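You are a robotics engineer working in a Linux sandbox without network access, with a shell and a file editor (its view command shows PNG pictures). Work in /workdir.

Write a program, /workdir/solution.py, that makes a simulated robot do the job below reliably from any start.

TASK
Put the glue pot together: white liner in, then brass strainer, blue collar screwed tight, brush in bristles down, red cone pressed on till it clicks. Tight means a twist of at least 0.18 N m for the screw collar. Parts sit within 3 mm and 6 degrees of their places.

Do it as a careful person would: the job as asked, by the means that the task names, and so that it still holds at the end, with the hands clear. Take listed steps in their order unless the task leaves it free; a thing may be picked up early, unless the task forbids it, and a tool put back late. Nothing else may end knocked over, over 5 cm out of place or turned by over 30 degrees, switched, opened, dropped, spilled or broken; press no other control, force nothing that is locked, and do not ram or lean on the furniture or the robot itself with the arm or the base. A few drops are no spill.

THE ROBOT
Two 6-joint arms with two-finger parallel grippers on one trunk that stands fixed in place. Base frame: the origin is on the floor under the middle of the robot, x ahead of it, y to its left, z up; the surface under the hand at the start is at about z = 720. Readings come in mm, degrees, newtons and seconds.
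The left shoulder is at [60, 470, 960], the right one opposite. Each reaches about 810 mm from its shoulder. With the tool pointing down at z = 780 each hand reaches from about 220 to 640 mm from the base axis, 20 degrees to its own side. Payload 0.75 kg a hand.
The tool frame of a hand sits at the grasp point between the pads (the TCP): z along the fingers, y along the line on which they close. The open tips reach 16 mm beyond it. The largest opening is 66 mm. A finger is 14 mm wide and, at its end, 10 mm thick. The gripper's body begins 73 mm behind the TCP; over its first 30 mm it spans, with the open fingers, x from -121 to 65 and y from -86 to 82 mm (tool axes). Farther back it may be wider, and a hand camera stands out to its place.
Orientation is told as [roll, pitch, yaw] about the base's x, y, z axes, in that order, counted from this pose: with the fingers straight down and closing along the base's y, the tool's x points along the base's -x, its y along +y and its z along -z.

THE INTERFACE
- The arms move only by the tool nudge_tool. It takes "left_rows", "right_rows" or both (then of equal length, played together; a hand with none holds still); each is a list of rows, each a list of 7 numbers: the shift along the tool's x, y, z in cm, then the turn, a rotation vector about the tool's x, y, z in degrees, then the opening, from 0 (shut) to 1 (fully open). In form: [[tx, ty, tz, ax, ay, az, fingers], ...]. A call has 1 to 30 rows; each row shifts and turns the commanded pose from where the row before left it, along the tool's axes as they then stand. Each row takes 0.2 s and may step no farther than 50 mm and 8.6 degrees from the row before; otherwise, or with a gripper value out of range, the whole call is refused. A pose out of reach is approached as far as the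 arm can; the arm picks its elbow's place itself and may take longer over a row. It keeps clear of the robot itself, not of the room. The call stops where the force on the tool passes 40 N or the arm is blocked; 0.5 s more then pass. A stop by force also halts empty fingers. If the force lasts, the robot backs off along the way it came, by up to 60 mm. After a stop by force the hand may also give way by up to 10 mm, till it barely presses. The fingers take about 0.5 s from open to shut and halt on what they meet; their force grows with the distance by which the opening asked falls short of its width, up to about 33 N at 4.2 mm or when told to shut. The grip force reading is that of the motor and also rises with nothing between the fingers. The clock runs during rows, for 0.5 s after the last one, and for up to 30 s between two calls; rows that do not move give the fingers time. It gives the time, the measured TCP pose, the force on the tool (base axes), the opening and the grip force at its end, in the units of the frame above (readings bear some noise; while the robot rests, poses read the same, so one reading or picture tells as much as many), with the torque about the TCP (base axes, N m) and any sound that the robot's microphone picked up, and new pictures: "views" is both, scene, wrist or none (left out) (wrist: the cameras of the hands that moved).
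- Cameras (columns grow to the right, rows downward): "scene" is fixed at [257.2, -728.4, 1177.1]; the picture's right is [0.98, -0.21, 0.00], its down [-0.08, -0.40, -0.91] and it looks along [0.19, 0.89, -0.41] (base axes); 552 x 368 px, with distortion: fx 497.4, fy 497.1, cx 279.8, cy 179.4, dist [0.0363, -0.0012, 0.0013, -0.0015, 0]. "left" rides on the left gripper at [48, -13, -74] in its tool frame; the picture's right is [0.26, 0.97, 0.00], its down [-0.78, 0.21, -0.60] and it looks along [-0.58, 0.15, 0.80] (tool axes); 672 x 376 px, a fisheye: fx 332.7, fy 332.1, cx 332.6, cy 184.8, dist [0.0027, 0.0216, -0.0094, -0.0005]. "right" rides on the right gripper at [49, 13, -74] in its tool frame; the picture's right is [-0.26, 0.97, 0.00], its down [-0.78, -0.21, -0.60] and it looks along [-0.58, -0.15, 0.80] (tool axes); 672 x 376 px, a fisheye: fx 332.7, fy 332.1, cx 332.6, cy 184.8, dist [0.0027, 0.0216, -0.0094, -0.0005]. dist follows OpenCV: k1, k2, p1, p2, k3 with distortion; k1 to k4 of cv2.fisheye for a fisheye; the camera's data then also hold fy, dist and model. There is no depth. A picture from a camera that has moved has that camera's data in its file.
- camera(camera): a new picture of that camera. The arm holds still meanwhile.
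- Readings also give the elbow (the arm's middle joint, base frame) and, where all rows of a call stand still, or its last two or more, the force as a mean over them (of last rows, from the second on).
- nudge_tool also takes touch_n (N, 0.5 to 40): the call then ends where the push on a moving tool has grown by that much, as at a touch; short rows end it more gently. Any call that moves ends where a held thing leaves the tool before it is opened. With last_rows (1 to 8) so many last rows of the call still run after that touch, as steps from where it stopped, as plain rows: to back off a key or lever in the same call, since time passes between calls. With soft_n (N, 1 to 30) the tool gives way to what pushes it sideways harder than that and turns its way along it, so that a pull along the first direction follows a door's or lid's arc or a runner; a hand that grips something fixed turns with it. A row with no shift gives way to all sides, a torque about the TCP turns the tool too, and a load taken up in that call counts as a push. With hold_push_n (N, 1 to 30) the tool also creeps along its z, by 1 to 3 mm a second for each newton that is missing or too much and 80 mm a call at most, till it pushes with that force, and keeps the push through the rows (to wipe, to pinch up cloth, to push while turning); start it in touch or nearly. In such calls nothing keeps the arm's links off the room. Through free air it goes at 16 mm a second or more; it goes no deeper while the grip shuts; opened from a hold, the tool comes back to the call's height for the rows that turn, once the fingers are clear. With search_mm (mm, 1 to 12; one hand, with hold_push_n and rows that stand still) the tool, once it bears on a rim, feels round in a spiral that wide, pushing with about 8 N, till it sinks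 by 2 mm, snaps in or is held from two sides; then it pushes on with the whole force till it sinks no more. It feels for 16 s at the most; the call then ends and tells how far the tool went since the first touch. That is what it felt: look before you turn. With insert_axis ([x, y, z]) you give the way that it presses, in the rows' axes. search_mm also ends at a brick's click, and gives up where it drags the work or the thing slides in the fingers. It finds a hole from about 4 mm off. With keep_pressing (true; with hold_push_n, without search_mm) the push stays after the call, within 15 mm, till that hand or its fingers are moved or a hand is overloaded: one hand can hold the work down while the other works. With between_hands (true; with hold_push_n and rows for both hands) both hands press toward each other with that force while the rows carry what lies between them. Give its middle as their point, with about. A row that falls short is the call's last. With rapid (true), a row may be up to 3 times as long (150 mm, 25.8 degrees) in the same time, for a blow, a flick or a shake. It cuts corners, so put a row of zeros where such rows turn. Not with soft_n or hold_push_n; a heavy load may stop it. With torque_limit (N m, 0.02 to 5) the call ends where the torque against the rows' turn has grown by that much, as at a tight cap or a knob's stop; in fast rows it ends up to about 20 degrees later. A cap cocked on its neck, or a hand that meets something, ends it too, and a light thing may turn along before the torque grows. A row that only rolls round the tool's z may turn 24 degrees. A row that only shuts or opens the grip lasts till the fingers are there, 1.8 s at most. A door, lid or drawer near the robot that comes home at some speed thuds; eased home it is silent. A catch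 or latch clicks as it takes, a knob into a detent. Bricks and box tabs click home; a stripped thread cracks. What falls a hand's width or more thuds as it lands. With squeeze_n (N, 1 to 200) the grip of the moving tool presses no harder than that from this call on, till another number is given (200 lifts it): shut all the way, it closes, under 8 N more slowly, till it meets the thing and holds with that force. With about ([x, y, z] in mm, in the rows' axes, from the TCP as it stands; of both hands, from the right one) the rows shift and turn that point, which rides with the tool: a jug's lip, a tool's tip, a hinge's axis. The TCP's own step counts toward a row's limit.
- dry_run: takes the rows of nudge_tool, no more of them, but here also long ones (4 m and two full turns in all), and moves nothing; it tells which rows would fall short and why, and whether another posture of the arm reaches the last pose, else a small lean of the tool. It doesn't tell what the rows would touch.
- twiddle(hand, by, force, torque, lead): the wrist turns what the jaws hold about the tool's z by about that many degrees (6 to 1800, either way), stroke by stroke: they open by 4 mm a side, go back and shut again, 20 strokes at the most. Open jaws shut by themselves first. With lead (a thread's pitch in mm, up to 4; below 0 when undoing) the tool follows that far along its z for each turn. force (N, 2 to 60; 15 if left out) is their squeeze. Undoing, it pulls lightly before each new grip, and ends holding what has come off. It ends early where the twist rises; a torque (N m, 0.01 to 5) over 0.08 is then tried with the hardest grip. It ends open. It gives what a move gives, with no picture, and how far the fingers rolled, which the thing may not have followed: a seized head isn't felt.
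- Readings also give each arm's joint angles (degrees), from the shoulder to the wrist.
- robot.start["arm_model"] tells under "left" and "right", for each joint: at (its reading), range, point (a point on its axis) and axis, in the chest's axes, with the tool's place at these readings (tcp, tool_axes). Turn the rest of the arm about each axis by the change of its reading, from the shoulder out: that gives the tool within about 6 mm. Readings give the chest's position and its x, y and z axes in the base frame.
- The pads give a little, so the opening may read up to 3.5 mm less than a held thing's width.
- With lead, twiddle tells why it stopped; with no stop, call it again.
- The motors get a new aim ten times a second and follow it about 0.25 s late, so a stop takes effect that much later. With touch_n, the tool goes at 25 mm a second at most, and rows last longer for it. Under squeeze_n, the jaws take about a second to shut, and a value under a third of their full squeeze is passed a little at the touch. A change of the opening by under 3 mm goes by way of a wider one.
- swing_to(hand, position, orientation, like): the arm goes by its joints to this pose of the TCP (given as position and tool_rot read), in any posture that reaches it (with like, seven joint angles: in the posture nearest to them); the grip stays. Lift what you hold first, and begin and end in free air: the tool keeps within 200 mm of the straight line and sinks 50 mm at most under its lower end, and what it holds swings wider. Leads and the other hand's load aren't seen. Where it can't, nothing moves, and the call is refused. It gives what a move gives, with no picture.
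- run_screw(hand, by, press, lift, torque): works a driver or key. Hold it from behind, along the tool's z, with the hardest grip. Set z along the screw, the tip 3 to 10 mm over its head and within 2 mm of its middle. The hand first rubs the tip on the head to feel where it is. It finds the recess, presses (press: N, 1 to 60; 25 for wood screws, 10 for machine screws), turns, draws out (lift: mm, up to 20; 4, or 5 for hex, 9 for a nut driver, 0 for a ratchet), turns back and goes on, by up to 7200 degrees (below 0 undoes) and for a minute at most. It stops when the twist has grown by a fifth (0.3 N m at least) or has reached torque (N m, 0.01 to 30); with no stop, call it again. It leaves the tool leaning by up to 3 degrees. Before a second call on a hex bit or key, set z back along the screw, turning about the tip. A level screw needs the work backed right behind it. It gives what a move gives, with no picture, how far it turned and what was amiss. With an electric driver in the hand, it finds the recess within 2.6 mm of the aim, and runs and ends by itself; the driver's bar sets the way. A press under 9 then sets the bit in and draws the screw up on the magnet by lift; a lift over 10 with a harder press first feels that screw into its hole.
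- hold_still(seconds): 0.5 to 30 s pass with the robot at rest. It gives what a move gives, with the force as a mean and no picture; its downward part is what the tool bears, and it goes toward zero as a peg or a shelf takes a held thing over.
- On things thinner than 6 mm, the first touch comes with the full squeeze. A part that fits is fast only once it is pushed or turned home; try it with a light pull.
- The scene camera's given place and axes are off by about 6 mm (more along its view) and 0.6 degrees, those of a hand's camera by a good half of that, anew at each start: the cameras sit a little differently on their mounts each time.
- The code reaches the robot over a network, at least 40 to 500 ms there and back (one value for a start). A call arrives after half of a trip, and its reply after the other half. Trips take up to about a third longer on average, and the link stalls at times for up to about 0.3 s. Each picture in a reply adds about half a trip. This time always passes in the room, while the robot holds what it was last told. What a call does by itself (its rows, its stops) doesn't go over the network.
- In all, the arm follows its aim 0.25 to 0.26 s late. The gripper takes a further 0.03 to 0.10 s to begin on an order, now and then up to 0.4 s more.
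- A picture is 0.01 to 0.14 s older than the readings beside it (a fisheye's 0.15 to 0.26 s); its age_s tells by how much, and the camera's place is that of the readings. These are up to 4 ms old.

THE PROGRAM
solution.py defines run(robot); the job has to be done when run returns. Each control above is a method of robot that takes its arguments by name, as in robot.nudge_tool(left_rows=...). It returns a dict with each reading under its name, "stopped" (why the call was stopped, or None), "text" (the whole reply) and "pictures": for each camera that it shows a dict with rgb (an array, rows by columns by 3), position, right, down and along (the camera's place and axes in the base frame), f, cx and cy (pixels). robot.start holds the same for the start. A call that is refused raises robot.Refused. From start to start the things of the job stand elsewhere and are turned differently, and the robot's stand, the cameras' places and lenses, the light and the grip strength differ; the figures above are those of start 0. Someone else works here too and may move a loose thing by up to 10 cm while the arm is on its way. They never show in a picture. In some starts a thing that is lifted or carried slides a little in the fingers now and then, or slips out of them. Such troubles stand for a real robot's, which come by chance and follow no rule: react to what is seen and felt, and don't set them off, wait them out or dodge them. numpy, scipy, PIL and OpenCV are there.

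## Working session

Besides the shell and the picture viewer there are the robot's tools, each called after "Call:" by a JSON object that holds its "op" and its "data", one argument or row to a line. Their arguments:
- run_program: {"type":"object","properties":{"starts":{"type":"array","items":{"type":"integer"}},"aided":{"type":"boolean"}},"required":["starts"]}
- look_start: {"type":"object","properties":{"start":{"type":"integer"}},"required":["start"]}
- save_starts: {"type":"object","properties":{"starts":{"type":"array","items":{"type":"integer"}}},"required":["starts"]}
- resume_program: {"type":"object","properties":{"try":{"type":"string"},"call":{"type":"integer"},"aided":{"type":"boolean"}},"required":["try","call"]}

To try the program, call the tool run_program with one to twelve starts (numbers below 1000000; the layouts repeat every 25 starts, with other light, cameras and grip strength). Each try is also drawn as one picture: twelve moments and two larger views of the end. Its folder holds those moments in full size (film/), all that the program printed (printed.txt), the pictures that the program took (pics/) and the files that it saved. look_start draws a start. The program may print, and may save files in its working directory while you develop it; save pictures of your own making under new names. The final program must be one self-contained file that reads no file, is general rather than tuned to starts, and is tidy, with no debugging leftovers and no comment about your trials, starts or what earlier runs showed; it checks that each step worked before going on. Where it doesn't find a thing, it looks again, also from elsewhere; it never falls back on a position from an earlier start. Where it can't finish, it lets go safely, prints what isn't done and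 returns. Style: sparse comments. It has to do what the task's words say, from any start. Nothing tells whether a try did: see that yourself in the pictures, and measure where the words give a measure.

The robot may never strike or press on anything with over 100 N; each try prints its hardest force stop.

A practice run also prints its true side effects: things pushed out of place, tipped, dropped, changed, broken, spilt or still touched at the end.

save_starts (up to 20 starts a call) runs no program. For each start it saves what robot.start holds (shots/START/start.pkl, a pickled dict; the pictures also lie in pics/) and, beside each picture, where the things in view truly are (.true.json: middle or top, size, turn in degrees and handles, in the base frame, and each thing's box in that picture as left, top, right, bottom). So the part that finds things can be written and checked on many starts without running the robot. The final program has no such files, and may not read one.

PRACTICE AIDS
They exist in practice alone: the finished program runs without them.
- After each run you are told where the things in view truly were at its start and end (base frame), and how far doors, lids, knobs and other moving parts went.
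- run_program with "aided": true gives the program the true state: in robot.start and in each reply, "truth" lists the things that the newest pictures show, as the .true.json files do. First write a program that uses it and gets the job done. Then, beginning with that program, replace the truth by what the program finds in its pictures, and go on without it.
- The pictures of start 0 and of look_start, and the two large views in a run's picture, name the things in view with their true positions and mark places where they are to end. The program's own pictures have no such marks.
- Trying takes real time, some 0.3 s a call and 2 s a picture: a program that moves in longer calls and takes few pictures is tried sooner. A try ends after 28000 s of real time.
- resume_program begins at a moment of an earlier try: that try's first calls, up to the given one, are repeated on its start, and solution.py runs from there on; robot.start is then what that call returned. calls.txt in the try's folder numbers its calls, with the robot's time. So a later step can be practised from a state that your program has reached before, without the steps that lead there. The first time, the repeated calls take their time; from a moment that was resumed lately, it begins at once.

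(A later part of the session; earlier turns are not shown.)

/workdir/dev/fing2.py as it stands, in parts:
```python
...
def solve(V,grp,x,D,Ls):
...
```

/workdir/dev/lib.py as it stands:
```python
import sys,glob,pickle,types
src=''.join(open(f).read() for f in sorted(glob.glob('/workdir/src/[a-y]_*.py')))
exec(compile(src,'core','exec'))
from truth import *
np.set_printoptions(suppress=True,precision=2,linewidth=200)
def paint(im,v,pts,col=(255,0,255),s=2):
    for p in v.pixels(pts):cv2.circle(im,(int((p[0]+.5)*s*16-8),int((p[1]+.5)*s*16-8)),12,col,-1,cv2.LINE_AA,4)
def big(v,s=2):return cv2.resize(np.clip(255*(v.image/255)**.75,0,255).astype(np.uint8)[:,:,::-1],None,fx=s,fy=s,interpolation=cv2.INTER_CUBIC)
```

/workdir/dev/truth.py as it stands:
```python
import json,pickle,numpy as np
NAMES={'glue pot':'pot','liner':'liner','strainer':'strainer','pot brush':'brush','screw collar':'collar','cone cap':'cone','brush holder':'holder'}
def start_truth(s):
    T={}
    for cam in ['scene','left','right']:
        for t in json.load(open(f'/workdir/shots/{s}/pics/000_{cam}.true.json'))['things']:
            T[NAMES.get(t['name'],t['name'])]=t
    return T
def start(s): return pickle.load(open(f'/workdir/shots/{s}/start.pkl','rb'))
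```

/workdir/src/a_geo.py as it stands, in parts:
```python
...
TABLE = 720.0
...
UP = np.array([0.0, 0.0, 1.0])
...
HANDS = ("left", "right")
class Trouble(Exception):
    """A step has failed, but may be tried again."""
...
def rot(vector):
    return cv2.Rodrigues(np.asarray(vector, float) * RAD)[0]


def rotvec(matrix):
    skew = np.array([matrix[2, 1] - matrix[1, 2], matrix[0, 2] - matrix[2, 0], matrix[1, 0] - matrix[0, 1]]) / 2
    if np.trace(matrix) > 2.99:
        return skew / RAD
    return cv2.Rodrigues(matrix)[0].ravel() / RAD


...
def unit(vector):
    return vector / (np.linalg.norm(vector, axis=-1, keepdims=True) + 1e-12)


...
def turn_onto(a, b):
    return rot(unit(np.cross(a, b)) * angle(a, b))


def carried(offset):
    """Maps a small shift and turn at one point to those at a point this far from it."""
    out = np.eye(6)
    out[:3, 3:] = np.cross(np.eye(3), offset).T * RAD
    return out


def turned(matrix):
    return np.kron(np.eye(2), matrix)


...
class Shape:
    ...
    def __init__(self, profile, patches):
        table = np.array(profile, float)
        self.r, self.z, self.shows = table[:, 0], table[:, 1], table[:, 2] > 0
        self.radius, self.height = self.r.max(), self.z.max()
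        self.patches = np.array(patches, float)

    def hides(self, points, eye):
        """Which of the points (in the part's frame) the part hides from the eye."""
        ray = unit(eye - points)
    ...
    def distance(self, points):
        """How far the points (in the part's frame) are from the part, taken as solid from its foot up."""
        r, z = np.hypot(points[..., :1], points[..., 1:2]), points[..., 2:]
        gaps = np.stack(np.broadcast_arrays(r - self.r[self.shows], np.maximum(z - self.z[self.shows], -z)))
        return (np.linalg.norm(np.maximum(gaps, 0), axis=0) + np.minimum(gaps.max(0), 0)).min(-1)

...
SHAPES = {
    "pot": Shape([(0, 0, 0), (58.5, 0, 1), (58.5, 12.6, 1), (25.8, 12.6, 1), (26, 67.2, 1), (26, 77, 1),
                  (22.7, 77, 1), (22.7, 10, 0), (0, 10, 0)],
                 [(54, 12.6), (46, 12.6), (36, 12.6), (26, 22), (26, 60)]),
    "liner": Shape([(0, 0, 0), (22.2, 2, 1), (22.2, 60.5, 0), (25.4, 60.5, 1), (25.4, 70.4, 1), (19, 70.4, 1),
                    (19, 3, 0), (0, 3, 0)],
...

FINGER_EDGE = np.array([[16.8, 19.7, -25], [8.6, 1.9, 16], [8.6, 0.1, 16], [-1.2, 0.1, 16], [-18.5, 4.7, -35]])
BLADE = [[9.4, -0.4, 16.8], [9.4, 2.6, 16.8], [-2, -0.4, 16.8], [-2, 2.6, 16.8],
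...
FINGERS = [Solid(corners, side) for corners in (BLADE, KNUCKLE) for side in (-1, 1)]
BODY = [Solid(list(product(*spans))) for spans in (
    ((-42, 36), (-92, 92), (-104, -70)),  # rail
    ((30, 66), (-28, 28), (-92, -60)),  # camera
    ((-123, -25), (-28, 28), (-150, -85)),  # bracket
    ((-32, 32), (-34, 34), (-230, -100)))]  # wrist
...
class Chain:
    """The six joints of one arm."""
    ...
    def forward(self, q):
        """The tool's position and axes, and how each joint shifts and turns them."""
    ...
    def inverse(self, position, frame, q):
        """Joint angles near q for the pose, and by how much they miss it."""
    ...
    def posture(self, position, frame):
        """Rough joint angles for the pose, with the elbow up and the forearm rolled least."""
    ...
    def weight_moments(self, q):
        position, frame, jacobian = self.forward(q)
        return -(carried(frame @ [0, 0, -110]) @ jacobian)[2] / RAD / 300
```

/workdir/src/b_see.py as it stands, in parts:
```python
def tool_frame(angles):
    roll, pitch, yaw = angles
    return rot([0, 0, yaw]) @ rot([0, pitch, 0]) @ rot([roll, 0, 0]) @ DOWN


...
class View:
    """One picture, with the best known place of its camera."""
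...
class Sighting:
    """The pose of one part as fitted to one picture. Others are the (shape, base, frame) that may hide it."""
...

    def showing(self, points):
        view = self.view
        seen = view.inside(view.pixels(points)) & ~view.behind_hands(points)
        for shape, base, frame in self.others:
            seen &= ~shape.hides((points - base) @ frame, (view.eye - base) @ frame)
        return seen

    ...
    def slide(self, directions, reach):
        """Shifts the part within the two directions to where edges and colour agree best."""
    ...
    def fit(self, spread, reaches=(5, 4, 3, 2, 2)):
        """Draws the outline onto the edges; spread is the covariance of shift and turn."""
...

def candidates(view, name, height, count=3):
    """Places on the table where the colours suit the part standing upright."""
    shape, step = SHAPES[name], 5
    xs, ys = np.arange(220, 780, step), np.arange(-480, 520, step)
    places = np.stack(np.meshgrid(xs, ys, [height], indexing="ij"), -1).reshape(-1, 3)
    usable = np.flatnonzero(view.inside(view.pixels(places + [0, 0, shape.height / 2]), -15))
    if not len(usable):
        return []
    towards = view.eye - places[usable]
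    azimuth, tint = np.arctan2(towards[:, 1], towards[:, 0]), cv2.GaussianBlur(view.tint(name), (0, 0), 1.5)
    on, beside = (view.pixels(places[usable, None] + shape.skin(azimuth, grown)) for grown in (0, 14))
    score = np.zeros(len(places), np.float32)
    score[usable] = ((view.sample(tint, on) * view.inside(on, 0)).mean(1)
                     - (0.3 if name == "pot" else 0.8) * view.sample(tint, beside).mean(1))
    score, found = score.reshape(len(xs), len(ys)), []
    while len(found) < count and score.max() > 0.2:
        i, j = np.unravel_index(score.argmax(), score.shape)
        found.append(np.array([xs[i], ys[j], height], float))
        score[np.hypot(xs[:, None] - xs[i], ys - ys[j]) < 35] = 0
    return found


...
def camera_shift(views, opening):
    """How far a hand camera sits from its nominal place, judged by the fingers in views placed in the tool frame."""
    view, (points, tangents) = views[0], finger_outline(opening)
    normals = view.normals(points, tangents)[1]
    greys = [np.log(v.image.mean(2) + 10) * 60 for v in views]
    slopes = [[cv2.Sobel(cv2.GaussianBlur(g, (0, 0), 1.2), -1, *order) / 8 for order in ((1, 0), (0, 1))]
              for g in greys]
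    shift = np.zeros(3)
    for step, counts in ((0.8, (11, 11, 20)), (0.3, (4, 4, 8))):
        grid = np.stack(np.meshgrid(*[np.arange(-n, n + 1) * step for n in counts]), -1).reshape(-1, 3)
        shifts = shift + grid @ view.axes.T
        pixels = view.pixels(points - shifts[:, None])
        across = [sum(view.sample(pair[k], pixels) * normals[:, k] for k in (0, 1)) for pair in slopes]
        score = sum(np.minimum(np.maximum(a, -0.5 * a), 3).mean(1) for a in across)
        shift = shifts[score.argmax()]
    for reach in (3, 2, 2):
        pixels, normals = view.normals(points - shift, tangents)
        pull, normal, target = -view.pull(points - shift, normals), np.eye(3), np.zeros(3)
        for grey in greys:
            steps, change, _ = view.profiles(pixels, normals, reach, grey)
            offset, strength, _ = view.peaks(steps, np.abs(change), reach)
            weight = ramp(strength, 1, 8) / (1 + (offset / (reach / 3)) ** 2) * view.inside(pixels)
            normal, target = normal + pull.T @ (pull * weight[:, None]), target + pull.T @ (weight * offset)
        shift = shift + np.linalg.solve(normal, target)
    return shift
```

```bash
cd /workdir; python - <<'E'
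s=open('src/a_geo.py').read()
s=s.replace('''        self.patches = np.array(patches, float)
''','''        self.patches = np.array(patches, float)
        steps = set(zip(np.maximum(self.r[1:], self.r[:-1]), np.maximum(self.z[1:], self.z[:-1])))
        self.bulk = np.array([a for a in steps if not any(b != a and b[0] >= a[0] and b[1] >= a[1] for b in steps)]).T
''')
s=s.replace('''        gaps = np.stack(np.broadcast_arrays(r - self.r[self.shows], np.maximum(z - self.z[self.shows], -z)))
''','''        gaps = np.stack([r - self.bulk[0], np.maximum(z - self.bulk[1], -z)])
''')
open('src/a_geo.py','w').write(s)
E
cat > src/c_arm.py <<'E'
class Arm:
    """One arm's readings and its command, which has to lead the joints by their friction."""
    SLACK = np.array([0.17, 0.0, 0.5, 0.2, 0.25, 0.15])
    STILL = np.array([0.025, 0.06, 0.06, 0.1, 0.08, 0.3])

    def __init__(self, hand, start):
        self.hand = hand
        self.chain = Chain(start["arm_model"][hand], np.array(start["chest position"]))
        self.read(start)
        self.aim, self.grip = self.q.copy(), 1.0
        self.sense, self.bias, self.trust = np.zeros(6), np.zeros(6), np.zeros(6)
        self.bias = -self.lead(self.q, self.sense)

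    def read(self, reply):
        self.position = np.array(reply[self.hand + "_position"], float)
        self.frame = tool_frame(reply[self.hand + "_tool_rot"])
        self.force = np.array(reply.get(self.hand + "_mean force", reply[self.hand + "_wrist_force"]), float)
        self.opening = float(reply[self.hand + "_opening"])
        rough = np.array(reply[self.hand + "_joint angles"], float)[Chain.USED]
        self.q = self.chain.inverse(self.position, self.frame, rough)[0]

    def lead(self, q, sense):
        lead = self.bias + self.SLACK * sense
        lead[1] += 0.72 * abs(self.chain.weight_moments(q)[1]) * (sense[1] - 1)
        return lead

    def follow(self, path):
        """Rows that bring the joints along the path."""
        aims, aim, last = [], self.aim, self.q
        for q in path:
            moving = np.abs(q - last) > self.STILL
            sense = np.where(moving, np.sign(q - last), self.sense)
            if not aims and (sense != self.sense).any():
                aims.append(np.where(sense != self.sense, last + self.lead(last, sense), aim))
            aim, last = np.where(moving, q + self.lead(q, sense), aim), np.where(moving, q, last)
            self.sense = sense
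            aims.append(aim)
        return [row for aim in aims for row in self.rows_to(aim)]

    def rows_to(self, aim):
        position, frame, _ = self.chain.forward(self.aim)
        end, turn, _ = self.chain.forward(aim)
        count = 1 + int(max(np.linalg.norm(end - position) / 40, np.linalg.norm(rotvec(frame.T @ turn)) / 7.5))
        rows = []
        for q in np.linspace(self.aim, aim, count + 1)[1:]:
            end, turn, _ = self.chain.forward(q)
            rows.append([*map(float, np.r_[(end - position) @ frame / 10, rotvec(frame.T @ turn)]), self.grip])
            position, frame = end, turn
        self.aim = aim
        return rows

    def rest(self, count):
        return [[0.0] * 6 + [self.grip]] * count

    def learn(self, before):
        """Corrects the lead of the joints that have just run freely."""
        ran = (self.q - before) * self.sense > 0.4
        gain = np.where(ran, 1 / (1 + self.trust), 0)
        self.bias += gain * (self.aim - self.q - self.lead(self.q, self.sense))
        self.trust = np.minimum(self.trust + ran, 3)

    def resume(self):
        """After a stop the command is only known to lie near the arm."""
        self.aim, self.trust = self.q + self.lead(self.q, self.sense), np.zeros(6)


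E
cat > src/d_world.py <<'E'
class Node:
    """A pose that is reckoned from that of its carrier."""

    def __init__(self, block, carrier, base, frame):
        self.block, self.carrier, self.base, self.frame = block, carrier, base, frame


class World:
    """A Kalman filter for the errors of arms and cameras and for the poses of the things."""
    ARM_SPREAD = [1.5] * 6 + [0.01, 0.7, 0.7, 2, 2, 0.01]
    WANDER = np.array([0.6] * 3 + [0.15] * 3)
    SIZE = 36 + 6 * (4 + len(SHAPES))

    def __init__(self, arms, start):
        self.arms, self.nodes, self.seen, self.round = arms, {}, {}, 0
        self.blocks = {hand: slice(18 * k, 18 * k + 18) for k, hand in enumerate(HANDS)}
        self.errors, self.spread = np.zeros(36), np.zeros((self.SIZE, self.SIZE))
        self.put("table", None, TABLE * UP, np.eye(3), [0.01, 0.01, 3, 0.05, 0.05, 0.01])
        view = View("scene", start["pictures"]["scene"])
        self.put("scene camera", None, view.eye, view.axes, [7] * 3 + [0.7] * 3)
        for hand, arm in arms.items():
            self.spread[self.blocks[hand], self.blocks[hand]] = np.diag(np.r_[self.ARM_SPREAD, self.WANDER] ** 2)
            view = View(hand, start["pictures"][hand])
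            self.put(hand + " camera", hand, (view.eye - arm.position) @ arm.frame, arm.frame.T @ view.axes,
                     [4] * 3 + [0.4] * 3)

    def put(self, name, carrier, base, frame, sigmas):
        first = 36 + 6 * len(self.nodes)
        block = self.nodes[name].block if name in self.nodes else slice(first, first + 6)
        self.nodes[name] = Node(block, carrier, np.array(base, float), frame)
        self.spread[block], self.spread[:, block] = 0, 0
        self.loosen(name, sigmas)

    def loosen(self, name, sigmas):
        block = self.nodes[name].block
        self.spread[block, block] += np.diag(np.square(sigmas))

    def hand_over(self, name, carrier, sigmas):
        (base, frame, _), (origin, axes, _) = self.pose(name), self.pose(carrier)
        self.put(name, carrier, (base - origin) @ axes, axes.T @ frame, sigmas)

    def things(self):
        return [name for name in SHAPES if name in self.nodes]

    def held_by(self, hand):
        return next((name for name in self.things() if self.nodes[name].carrier == hand), None)

    def pose(self, name):
        """Position and axes, and how the filter's state shifts and turns them."""
        effect = np.zeros((6, self.SIZE))
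        if name is None:
            return np.zeros(3), np.eye(3), effect
        if name in HANDS:
            arm, (offset, flex, wander) = self.arms[name], self.errors[self.blocks[name]].reshape(3, 6)
            moments = arm.chain.weight_moments(arm.q)
            position, frame, jacobian = arm.chain.forward(arm.q + offset + flex * moments)
            effect[:, self.blocks[name]] = np.hstack([jacobian, jacobian * moments, np.eye(6)])
            return position + wander[:3], rot(wander[3:]) @ frame, effect
        node = self.nodes[name]
        origin, axes, effect = self.pose(node.carrier)
        effect = carried(axes @ node.base) @ effect
        effect[:, node.block] += turned(axes)
        return origin + axes @ node.base, axes @ node.frame, effect

    def relative(self, name, to):
        """Like pose, but as seen from another node and in its axes."""
        (base, frame, effect), (origin, axes, other) = self.pose(name), self.pose(to)
        return (base - origin) @ axes, axes.T @ frame, turned(axes.T) @ (effect - carried(base - origin) @ other)

    def doubt(self, name, to):
        effect = self.relative(name, to)[2]
        return effect @ self.spread @ effect.T

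    def joints_for(self, hand, position, frame, near=None):
        """The joint readings at which the tool truly has this pose."""
        chain, (offset, flex, wander) = self.arms[hand].chain, self.errors[self.blocks[hand]].reshape(3, 6)
        near = chain.posture(position, frame) if near is None else near + offset
        q, miss = chain.inverse(position - wander[:3], rot(-wander[3:]) @ frame, near)
        if miss > 1:
            raise Trouble(f"the {hand} hand cannot reach that far")
        return q - offset - flex * chain.weight_moments(q - offset)

    def moved(self, hand, distance):
        block, keep = slice(self.blocks[hand].stop - 6, self.blocks[hand].stop), np.exp(-distance / 200)
        self.errors[block] *= keep
        self.spread[block] *= keep
        self.spread[:, block] *= keep
        self.spread[block, block] += np.diag((1 - keep ** 2) * self.WANDER ** 2)
        if self.held_by(hand):
            self.loosen(self.held_by(hand), np.sqrt(min(distance, 100) / 100) * np.array([0.3, 0.1, 0.3, 0.3, 0.6, 0.3]))

    def fuse(self, observe):
        total = np.zeros(self.SIZE)
        for _ in range(3):
            miss, effect, noise = observe()
            gain = np.linalg.solve(effect @ self.spread @ effect.T + noise, effect @ self.spread).T
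            step = gain @ (miss + effect @ total) - total
            total += step
            self.errors += step[:36]
            for node in self.nodes.values():
                node.base, node.frame = node.base + step[node.block][:3], rot(step[node.block][3:]) @ node.frame
        keep = np.eye(self.SIZE) - gain @ effect
        self.spread = keep @ self.spread @ keep.T + gain @ noise @ gain.T

    def surprise(self, observe):
        miss, effect, noise = observe()
        return np.sqrt(miss @ np.linalg.solve(effect @ self.spread @ effect.T + noise, miss))

    def measure(self, sighting):
        """The sighting as a measurement of the thing's pose from the camera."""
        view, axes = sighting.view, turned(sighting.view.axes)
        base, axis = (sighting.base - view.eye) @ view.axes, sighting.frame[:, 2] @ view.axes
        noise = np.linalg.inv(axes.T @ sighting.information @ axes + 1e-4 * np.eye(6))
        rest = noise @ axes.T @ sighting.gradient
        noise = noise * 0.05 * (2 + sighting.count / 12) / sighting.match ** 2
        noise[:3, :3] += np.outer(base, base) * 0.003 ** 2 + np.eye(3) * (0.1 ** 2 + 0.0006 ** 2 * base @ base)
        noise[3:, 3:] += np.eye(3) * 0.2 ** 2

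        def observe():
            at, frame, effect = self.relative(sighting.name, view.camera + " camera")
            return np.r_[base - at, rotvec(turn_onto(frame[:, 2], axis))] + rest, effect, noise
        return observe

    def see_fingers(self, hand, views, opening):
        """Finds the camera's place on its hand from pictures of the empty fingers."""
        camera = self.nodes[hand + " camera"]
        for view in views:
            view.eye, view.axes = camera.base, camera.frame
        tips = (FINGER_TIP - camera.base - camera_shift(views, opening)) @ camera.frame

        def observe():
            at, _, effect = self.relative(hand, hand + " camera")
            lever = FINGER_TIP @ self.nodes[hand + " camera"].frame
            return tips - at - lever, (carried(lever) @ effect)[:3], np.diag([0.3, 0.4, 0.8]) ** 2
        self.fuse(observe)

    def aim_view(self, view):
        view.eye, view.axes, _ = self.pose(view.camera + " camera")
        view.hands = [(FINGERS if hand == view.camera else FINGERS + BODY, *self.pose(hand)[:2], arm.opening)
                      for hand, arm in self.arms.items()]

    def sighting(self, view, name, base, frame):
        others = [(SHAPES[other], *self.pose(other)[:2]) for other in self.things() if other != name]
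        return Sighting(view, name, base, frame, [o for o in others if may_hide(o[1], base, view.eye)])

    def track(self, view, name, slack=None):
        """Fits the thing near its expected pose; slack widens the search, in its carrier's axes."""
        base, frame, _ = self.pose(name)
        sighting, axes = self.sighting(view, name, base, frame), turned(view.axes)
        spread = axes @ self.doubt(name, view.camera + " camera") @ axes.T + np.diag([0.4] * 3 + [0.5] * 3) ** 2
        if slack is not None:
            axes = turned(self.pose(self.nodes[name].carrier)[1])
            spread = spread + axes @ np.diag(np.square(slack)) @ axes.T
        ray = unit(base - view.eye)
        across = np.linalg.svd(ray[None])[2][1:]
        reach = 3 * np.sqrt(np.linalg.eigvalsh(across @ spread[:3, :3] @ across.T)[-1])
        if reach / np.linalg.norm(base - view.eye) * view.focal[0] > 6:
            sighting.slide(across, reach)
        return sighting.fit(4 * spread)

    def search(self, view, name):
        """Looks for the thing standing anywhere on the table."""
        found = []
        for place in candidates(view, name, self.pose("table")[0][2]):
            sighting = self.sighting(view, name, place, np.eye(3))
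            sighting.slide(np.eye(3)[:2], 16)
            found.append(sighting.fit(np.diag([10, 10, 10, 3, 3, 1.0]) ** 2))
        return max((s for s in found if s.sure()), key=lambda s: s.match, default=None)

    def accept(self, sighting, slack):
        observe = self.measure(sighting)
        if self.surprise(observe) > 4.5:
            if not sighting.sure():
                return False
            self.loosen(sighting.name, slack)
        if self.surprise(observe) > 6:
            return False
        self.fuse(observe)
        self.seen[sighting.name] = self.round
        return True

    def notice(self, view, name, wanted):
        self.aim_view(view)
        carrier = self.nodes[name].carrier if name in self.nodes else None
        if carrier in HANDS:
            slack = [5, 0.5, 6, 2, 8, 2]
            sighting = self.track(view, name)
            if not sighting.sure() and carrier == view.camera:
                sighting = max(sighting, self.track(view, name, slack), key=lambda s: s.match)
            return sighting.fair() and self.accept(sighting, slack)
        if carrier == "pot":
            sighting = self.track(view, name)
            return sighting.fair() and self.accept(sighting, [1, 1, 5, 2, 2, 0])
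        slack = [40, 40, 0, 0, 0, 0]
        if carrier:
            sighting = self.track(view, name)
            if sighting.fair() and self.accept(sighting, slack):
                return True
            if not wanted and sighting.count < 40:
                return False
        sighting = self.search(view, name)
        if sighting and not carrier:
            self.put(name, "table", sighting.base * [1, 1, 0], np.eye(3), [80, 80, 0.1, 0.1, 0.1, 0.1])
        return bool(sighting) and self.accept(sighting, slack)

    def absorb(self, views, wanted=()):
        self.round += 1
        for name in self.things():
            if self.nodes[name].carrier == "table":
                self.loosen(name, [0.1, 0.1, 0, 0, 0, 0])
        for view in views:
            held = [name for name in map(self.held_by, HANDS) if name]
            for name in held + [name for name in SHAPES if name not in held]:
                self.notice(view, name, name in wanted)

    def shows(self, name):
        return self.seen.get(name) == self.round


E
python - <<'E'
s=open('/workdir/src/b_see.py').read()
s=s.replace('''    def showing(self, points):''','''    def sure(self):
        return self.count >= 40 and self.match > 0.7 and self.colour > (0.1 if self.name == "holder" else 0.3)

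    def fair(self):
        return self.count >= 25 and self.match > 0.55

    def showing(self, points):''')
s=s.replace('''def candidates(''','''def may_hide(front, back, eye):
    ray = unit(back - eye)
    return np.linalg.norm(np.cross(front - eye, ray)) < 170 and (front - back) @ ray < 130


def candidates(''')
s=s.replace('''        shift = shifts[score.argmax()]
''','''        shift = shifts[(score / len(views) - 0.002 * (shifts ** 2).sum(1)).argmax()]
''')
open('/workdir/src/b_see.py','w').write(s)
s=open('/workdir/src/a_geo.py').read()
s=s.replace('FINGER_EDGE =','FINGER_TIP = np.array([3.0, 0.0, 10.0])\nFINGER_EDGE =')
open('/workdir/src/a_geo.py','w').write(s)
E
cd dev; cat > w0.py <<'E'
from lib import *
import time
cv2.setNumThreads(1)
run=sys.argv[1]
L=pickle.load(open(f'../runs/{run}_start0/log.pkl','rb'));st=start(0);T=start_truth(0)
arms={h:Arm(h,st) for h in HANDS};W=World(arms,st)
def show(tag):
    print(tag,' '.join(f"{n[:4]}{'*' if W.shows(n) else ' '}{(W.pose(n)[0]-[*T[n]['centre'][:2],720]).round(1)}" for n in W.things()))
t0=time.time()
W.absorb([View(c,st['pictures'][c]) for c in('scene','left','right')]);show('start')
for i,e in enumerate(L):
    r=e['r']
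    for h,a in arms.items():
        p=a.position;a.read(r);W.moved(h,np.linalg.norm(a.position-p))
    if r.get('pictures'):
        W.absorb([View(c,p) for c,p in r['pictures'].items()]);show(f"{i}{list(r['pictures'])}")
print(time.time()-t0);print(W.errors.reshape(-1,6));print([W.nodes[h+' camera'].base for h in HANDS])
E
OMP_NUM_THREADS=1 python w0.py 005
```

```text
start pot*[-4.1 -3.  -0.9] line*[-4.5 -2.2 -0.9] stra*[-4.  -3.4 -0.9] coll*[-3.8 -3.4 -1. ] brus*[-4.3 -3.5 -0.9] cone*[-4.1 -3.1 -1. ]
3['right'] pot*[-3.  -2.3 -0.1] line [-3.6 -1.5 -0.2] stra [-3.  -2.7 -0.2] coll*[-2.4 -2.7 -0.1] brus [-3.3 -2.9 -0.2] cone*[-2.9 -2.1 -0.2] hold*[-4.1 -3.  -0.1]
6['right'] pot*[-2.8 -1.4  0.4] line [-3.3 -0.8  0.4] stra [-2.8 -1.9  0.4] coll*[-2.5 -1.8  0.4] brus [-3.1 -2.1  0.4] cone*[-3.  -1.2  0.4] hold*[-4.7 -2.8  0.4]
9['right'] pot*[-2.5 -1.5  0.6] line [-3.1 -0.8  0.5] stra [-2.6 -1.9  0.5] coll*[-2.1 -1.8  0.6] brus*[-2.8 -2.1  0.5] cone*[-2.7 -1.2  0.6] hold*[-4.  -2.4  0.5]
12['right'] pot*[-3.  -1.8  0.9] line [-3.6 -1.1  0.9] stra [-3.1 -2.2  0.9] coll*[-2.5 -2.   0.9] brus*[-3.3 -2.4  0.9] cone*[-3.2 -1.5  0.9] hold*[-4.5 -2.6  0.9]
15['right'] pot*[-2.8 -1.8  1. ] line [-3.4 -1.1  0.9] stra [-2.8 -2.2  0.9] coll*[-2.2 -2.2  1. ] brus [-3.1 -2.4  0.9] cone*[-3.  -1.6  1. ] hold*[-4.  -2.4  0.9]
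18['right'] pot*[-2.8 -1.2  1.4] line [-3.3 -0.5  1.3] stra*[-2.9 -1.7  1.3] coll*[-2.2 -1.6  1.4] brus [-3.  -1.8  1.3] cone*[-3.  -1.   1.4] hold*[-3.5 -1.5  1.3]
23['left'] pot*[-1.7 -2.1  1.7] line*[-1.4 -1.8  1.7] stra [-1.4 -3.   1.7] coll [-1.5 -2.5  1.7] brus [-1.5 -2.7  1.7] cone [-2.2 -2.2  1.7] hold [-2.3 -2.9  1.7]
26['left'] pot*[ 1.3 -3.4  1.6] line*[-1.  -2.4  1.6] stra [-1.1 -3.6  1.6] coll [-1.3 -2.8  1.6] brus [-1.1 -3.2  1.6] cone [-2.  -2.6  1.6] hold [-2.  -3.4  1.5]
29['left'] pot*[-2.4 -1.7  1.6] line*[-3.9  1.1  1.6] stra*[-3.3  0.2  1.6] coll [-2.5  0.3  1.5] brus*[-3.4 -0.3  1.6] cone [-3.3  0.8  1.6] hold*[-3.6  0.5  1.5]
32['left'] pot*[-2.1 -2.3  1.6] line*[-2.8 -0.   1.6] stra*[-2.5 -0.9  1.6] coll [-2.  -0.7  1.6] brus*[-2.5 -1.5  1.6] cone*[-2.7 -0.3  1.6] hold*[-2.6 -0.7  1.6]
35['left'] pot*[-3.2 -1.   0.3] line*[-4.7  1.   0.3] stra*[-4.1  0.3  0.3] coll [-2.6  0.1  0.3] brus*[-3.9 -0.7  0.3] cone*[-3.3  0.9  0.3] hold*[-3.5  0.5  0.3]
38['left'] pot*[-3.5 -0.9  0.5] line*[-4.9  0.9  0.5] stra*[-4.1  0.1  0.5] coll [-2.7 -0.   0.5] brus [-4.  -0.7  0.5] cone [-3.4  0.8  0.5] hold*[-3.5  0.4  0.5]
43['right'] pot*[-3.4  0.2  0.3] line [-4.7  1.6  0.3] stra*[-3.8  0.8  0.2] coll*[-2.2  0.1  0.2] brus [-3.7 -0.   0.2] cone*[-2.9  0.9  0.2] hold*[-3.3  1.   0.2]
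44['right'] pot*[-5.  -1.5  1.1] line [-5.6 -0.   1.1] stra*[-5.1 -0.9  1. ] coll*[-4.1 -1.6  1.1] brus [-5.1 -1.4  1. ] cone*[-4.9 -1.   1.1] hold*[-4.8 -0.9  1.1]
45['right'] pot*[-4.4 -0.7  0. ] line [-5.3  0.7  0. ] stra*[-4.6 -0.1 -0. ] coll*[-3.4 -1.1 -0. ] brus [-4.6 -0.7 -0.1] cone*[-4.2 -0.3 -0. ] hold*[-4.3 -0.  -0. ]
46['scene', 'right'] pot*[-4.2  2.9  0.1] line [-5.1  1.2  0.1] stra [-4.3  0.4  0. ] coll*[-2.3  0.1  0.1] brus*[-4.3 -0.3  0. ] cone*[-2.  1.  0.] hold [-3.9  0.6  0.1]
47['scene'] pot*[-4.2  2.7  0.1] line [-5.1  1.2  0. ] stra [-4.3  0.4 -0. ] coll*[-2.6  0.1  0. ] brus*[-4.4 -0.4 -0. ] cone*[-2.4  0.9 -0. ] hold [-4.   0.5 -0. ]
48['scene'] pot*[-4.1  2.6  0.1] line [-5.1  1.2  0. ] stra [-4.3  0.3 -0. ] coll*[-2.8  0.1 -0. ] brus*[-4.4 -0.4 -0.1] cone*[-2.6  0.9 -0. ] hold [-4.   0.5 -0. ]
49['scene'] pot*[-4.1  2.6  0.1] line [-5.1  1.1  0. ] stra [-4.3  0.3 -0. ] coll*[-2.8  0.1 -0. ] brus*[-4.4 -0.4 -0.1] cone*[-2.7  0.8 -0. ] hold [-4.   0.4 -0. ]
50['scene'] pot*[-4.   2.4  0.1] line [-5.1  1.1  0. ] stra [-4.3  0.2 -0.1] coll*[-2.9  0.  -0. ] brus*[-4.4 -0.4 -0.1] cone*[-2.9  0.8 -0. ] hold*[-4.   0.4 -0. ]
55['scene', 'right'] pot*[-3.6  1.7  0.3] line [-4.9  1.2  0.2] stra*[-3.1  3.1  0.1] coll*[-2.5  0.   0.2] brus*[-4.1 -0.5  0.1] cone*[-2.9  0.8  0.2] hold*[-3.6  0.9  0.2]
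12.600799560546875
[[-0.89 -0.71  0.63  2.45  0.75 -1.81]
 [ 0.    0.14 -0.04 -0.84  1.64  0.  ]
 [-0.03 -0.01 -0.   -0.01  0.01 -0.02]
 [ 0.54 -0.03  0.13 -0.8  -0.05  0.58]
 [ 0.   -0.22  0.21  0.25  0.68  0.  ]
 [-0.16  0.16 -0.3   0.02  0.07 -0.01]]
[array([ 53.18, -14.89, -76.56]), array([ 51.43,  14.88, -74.42])]
```

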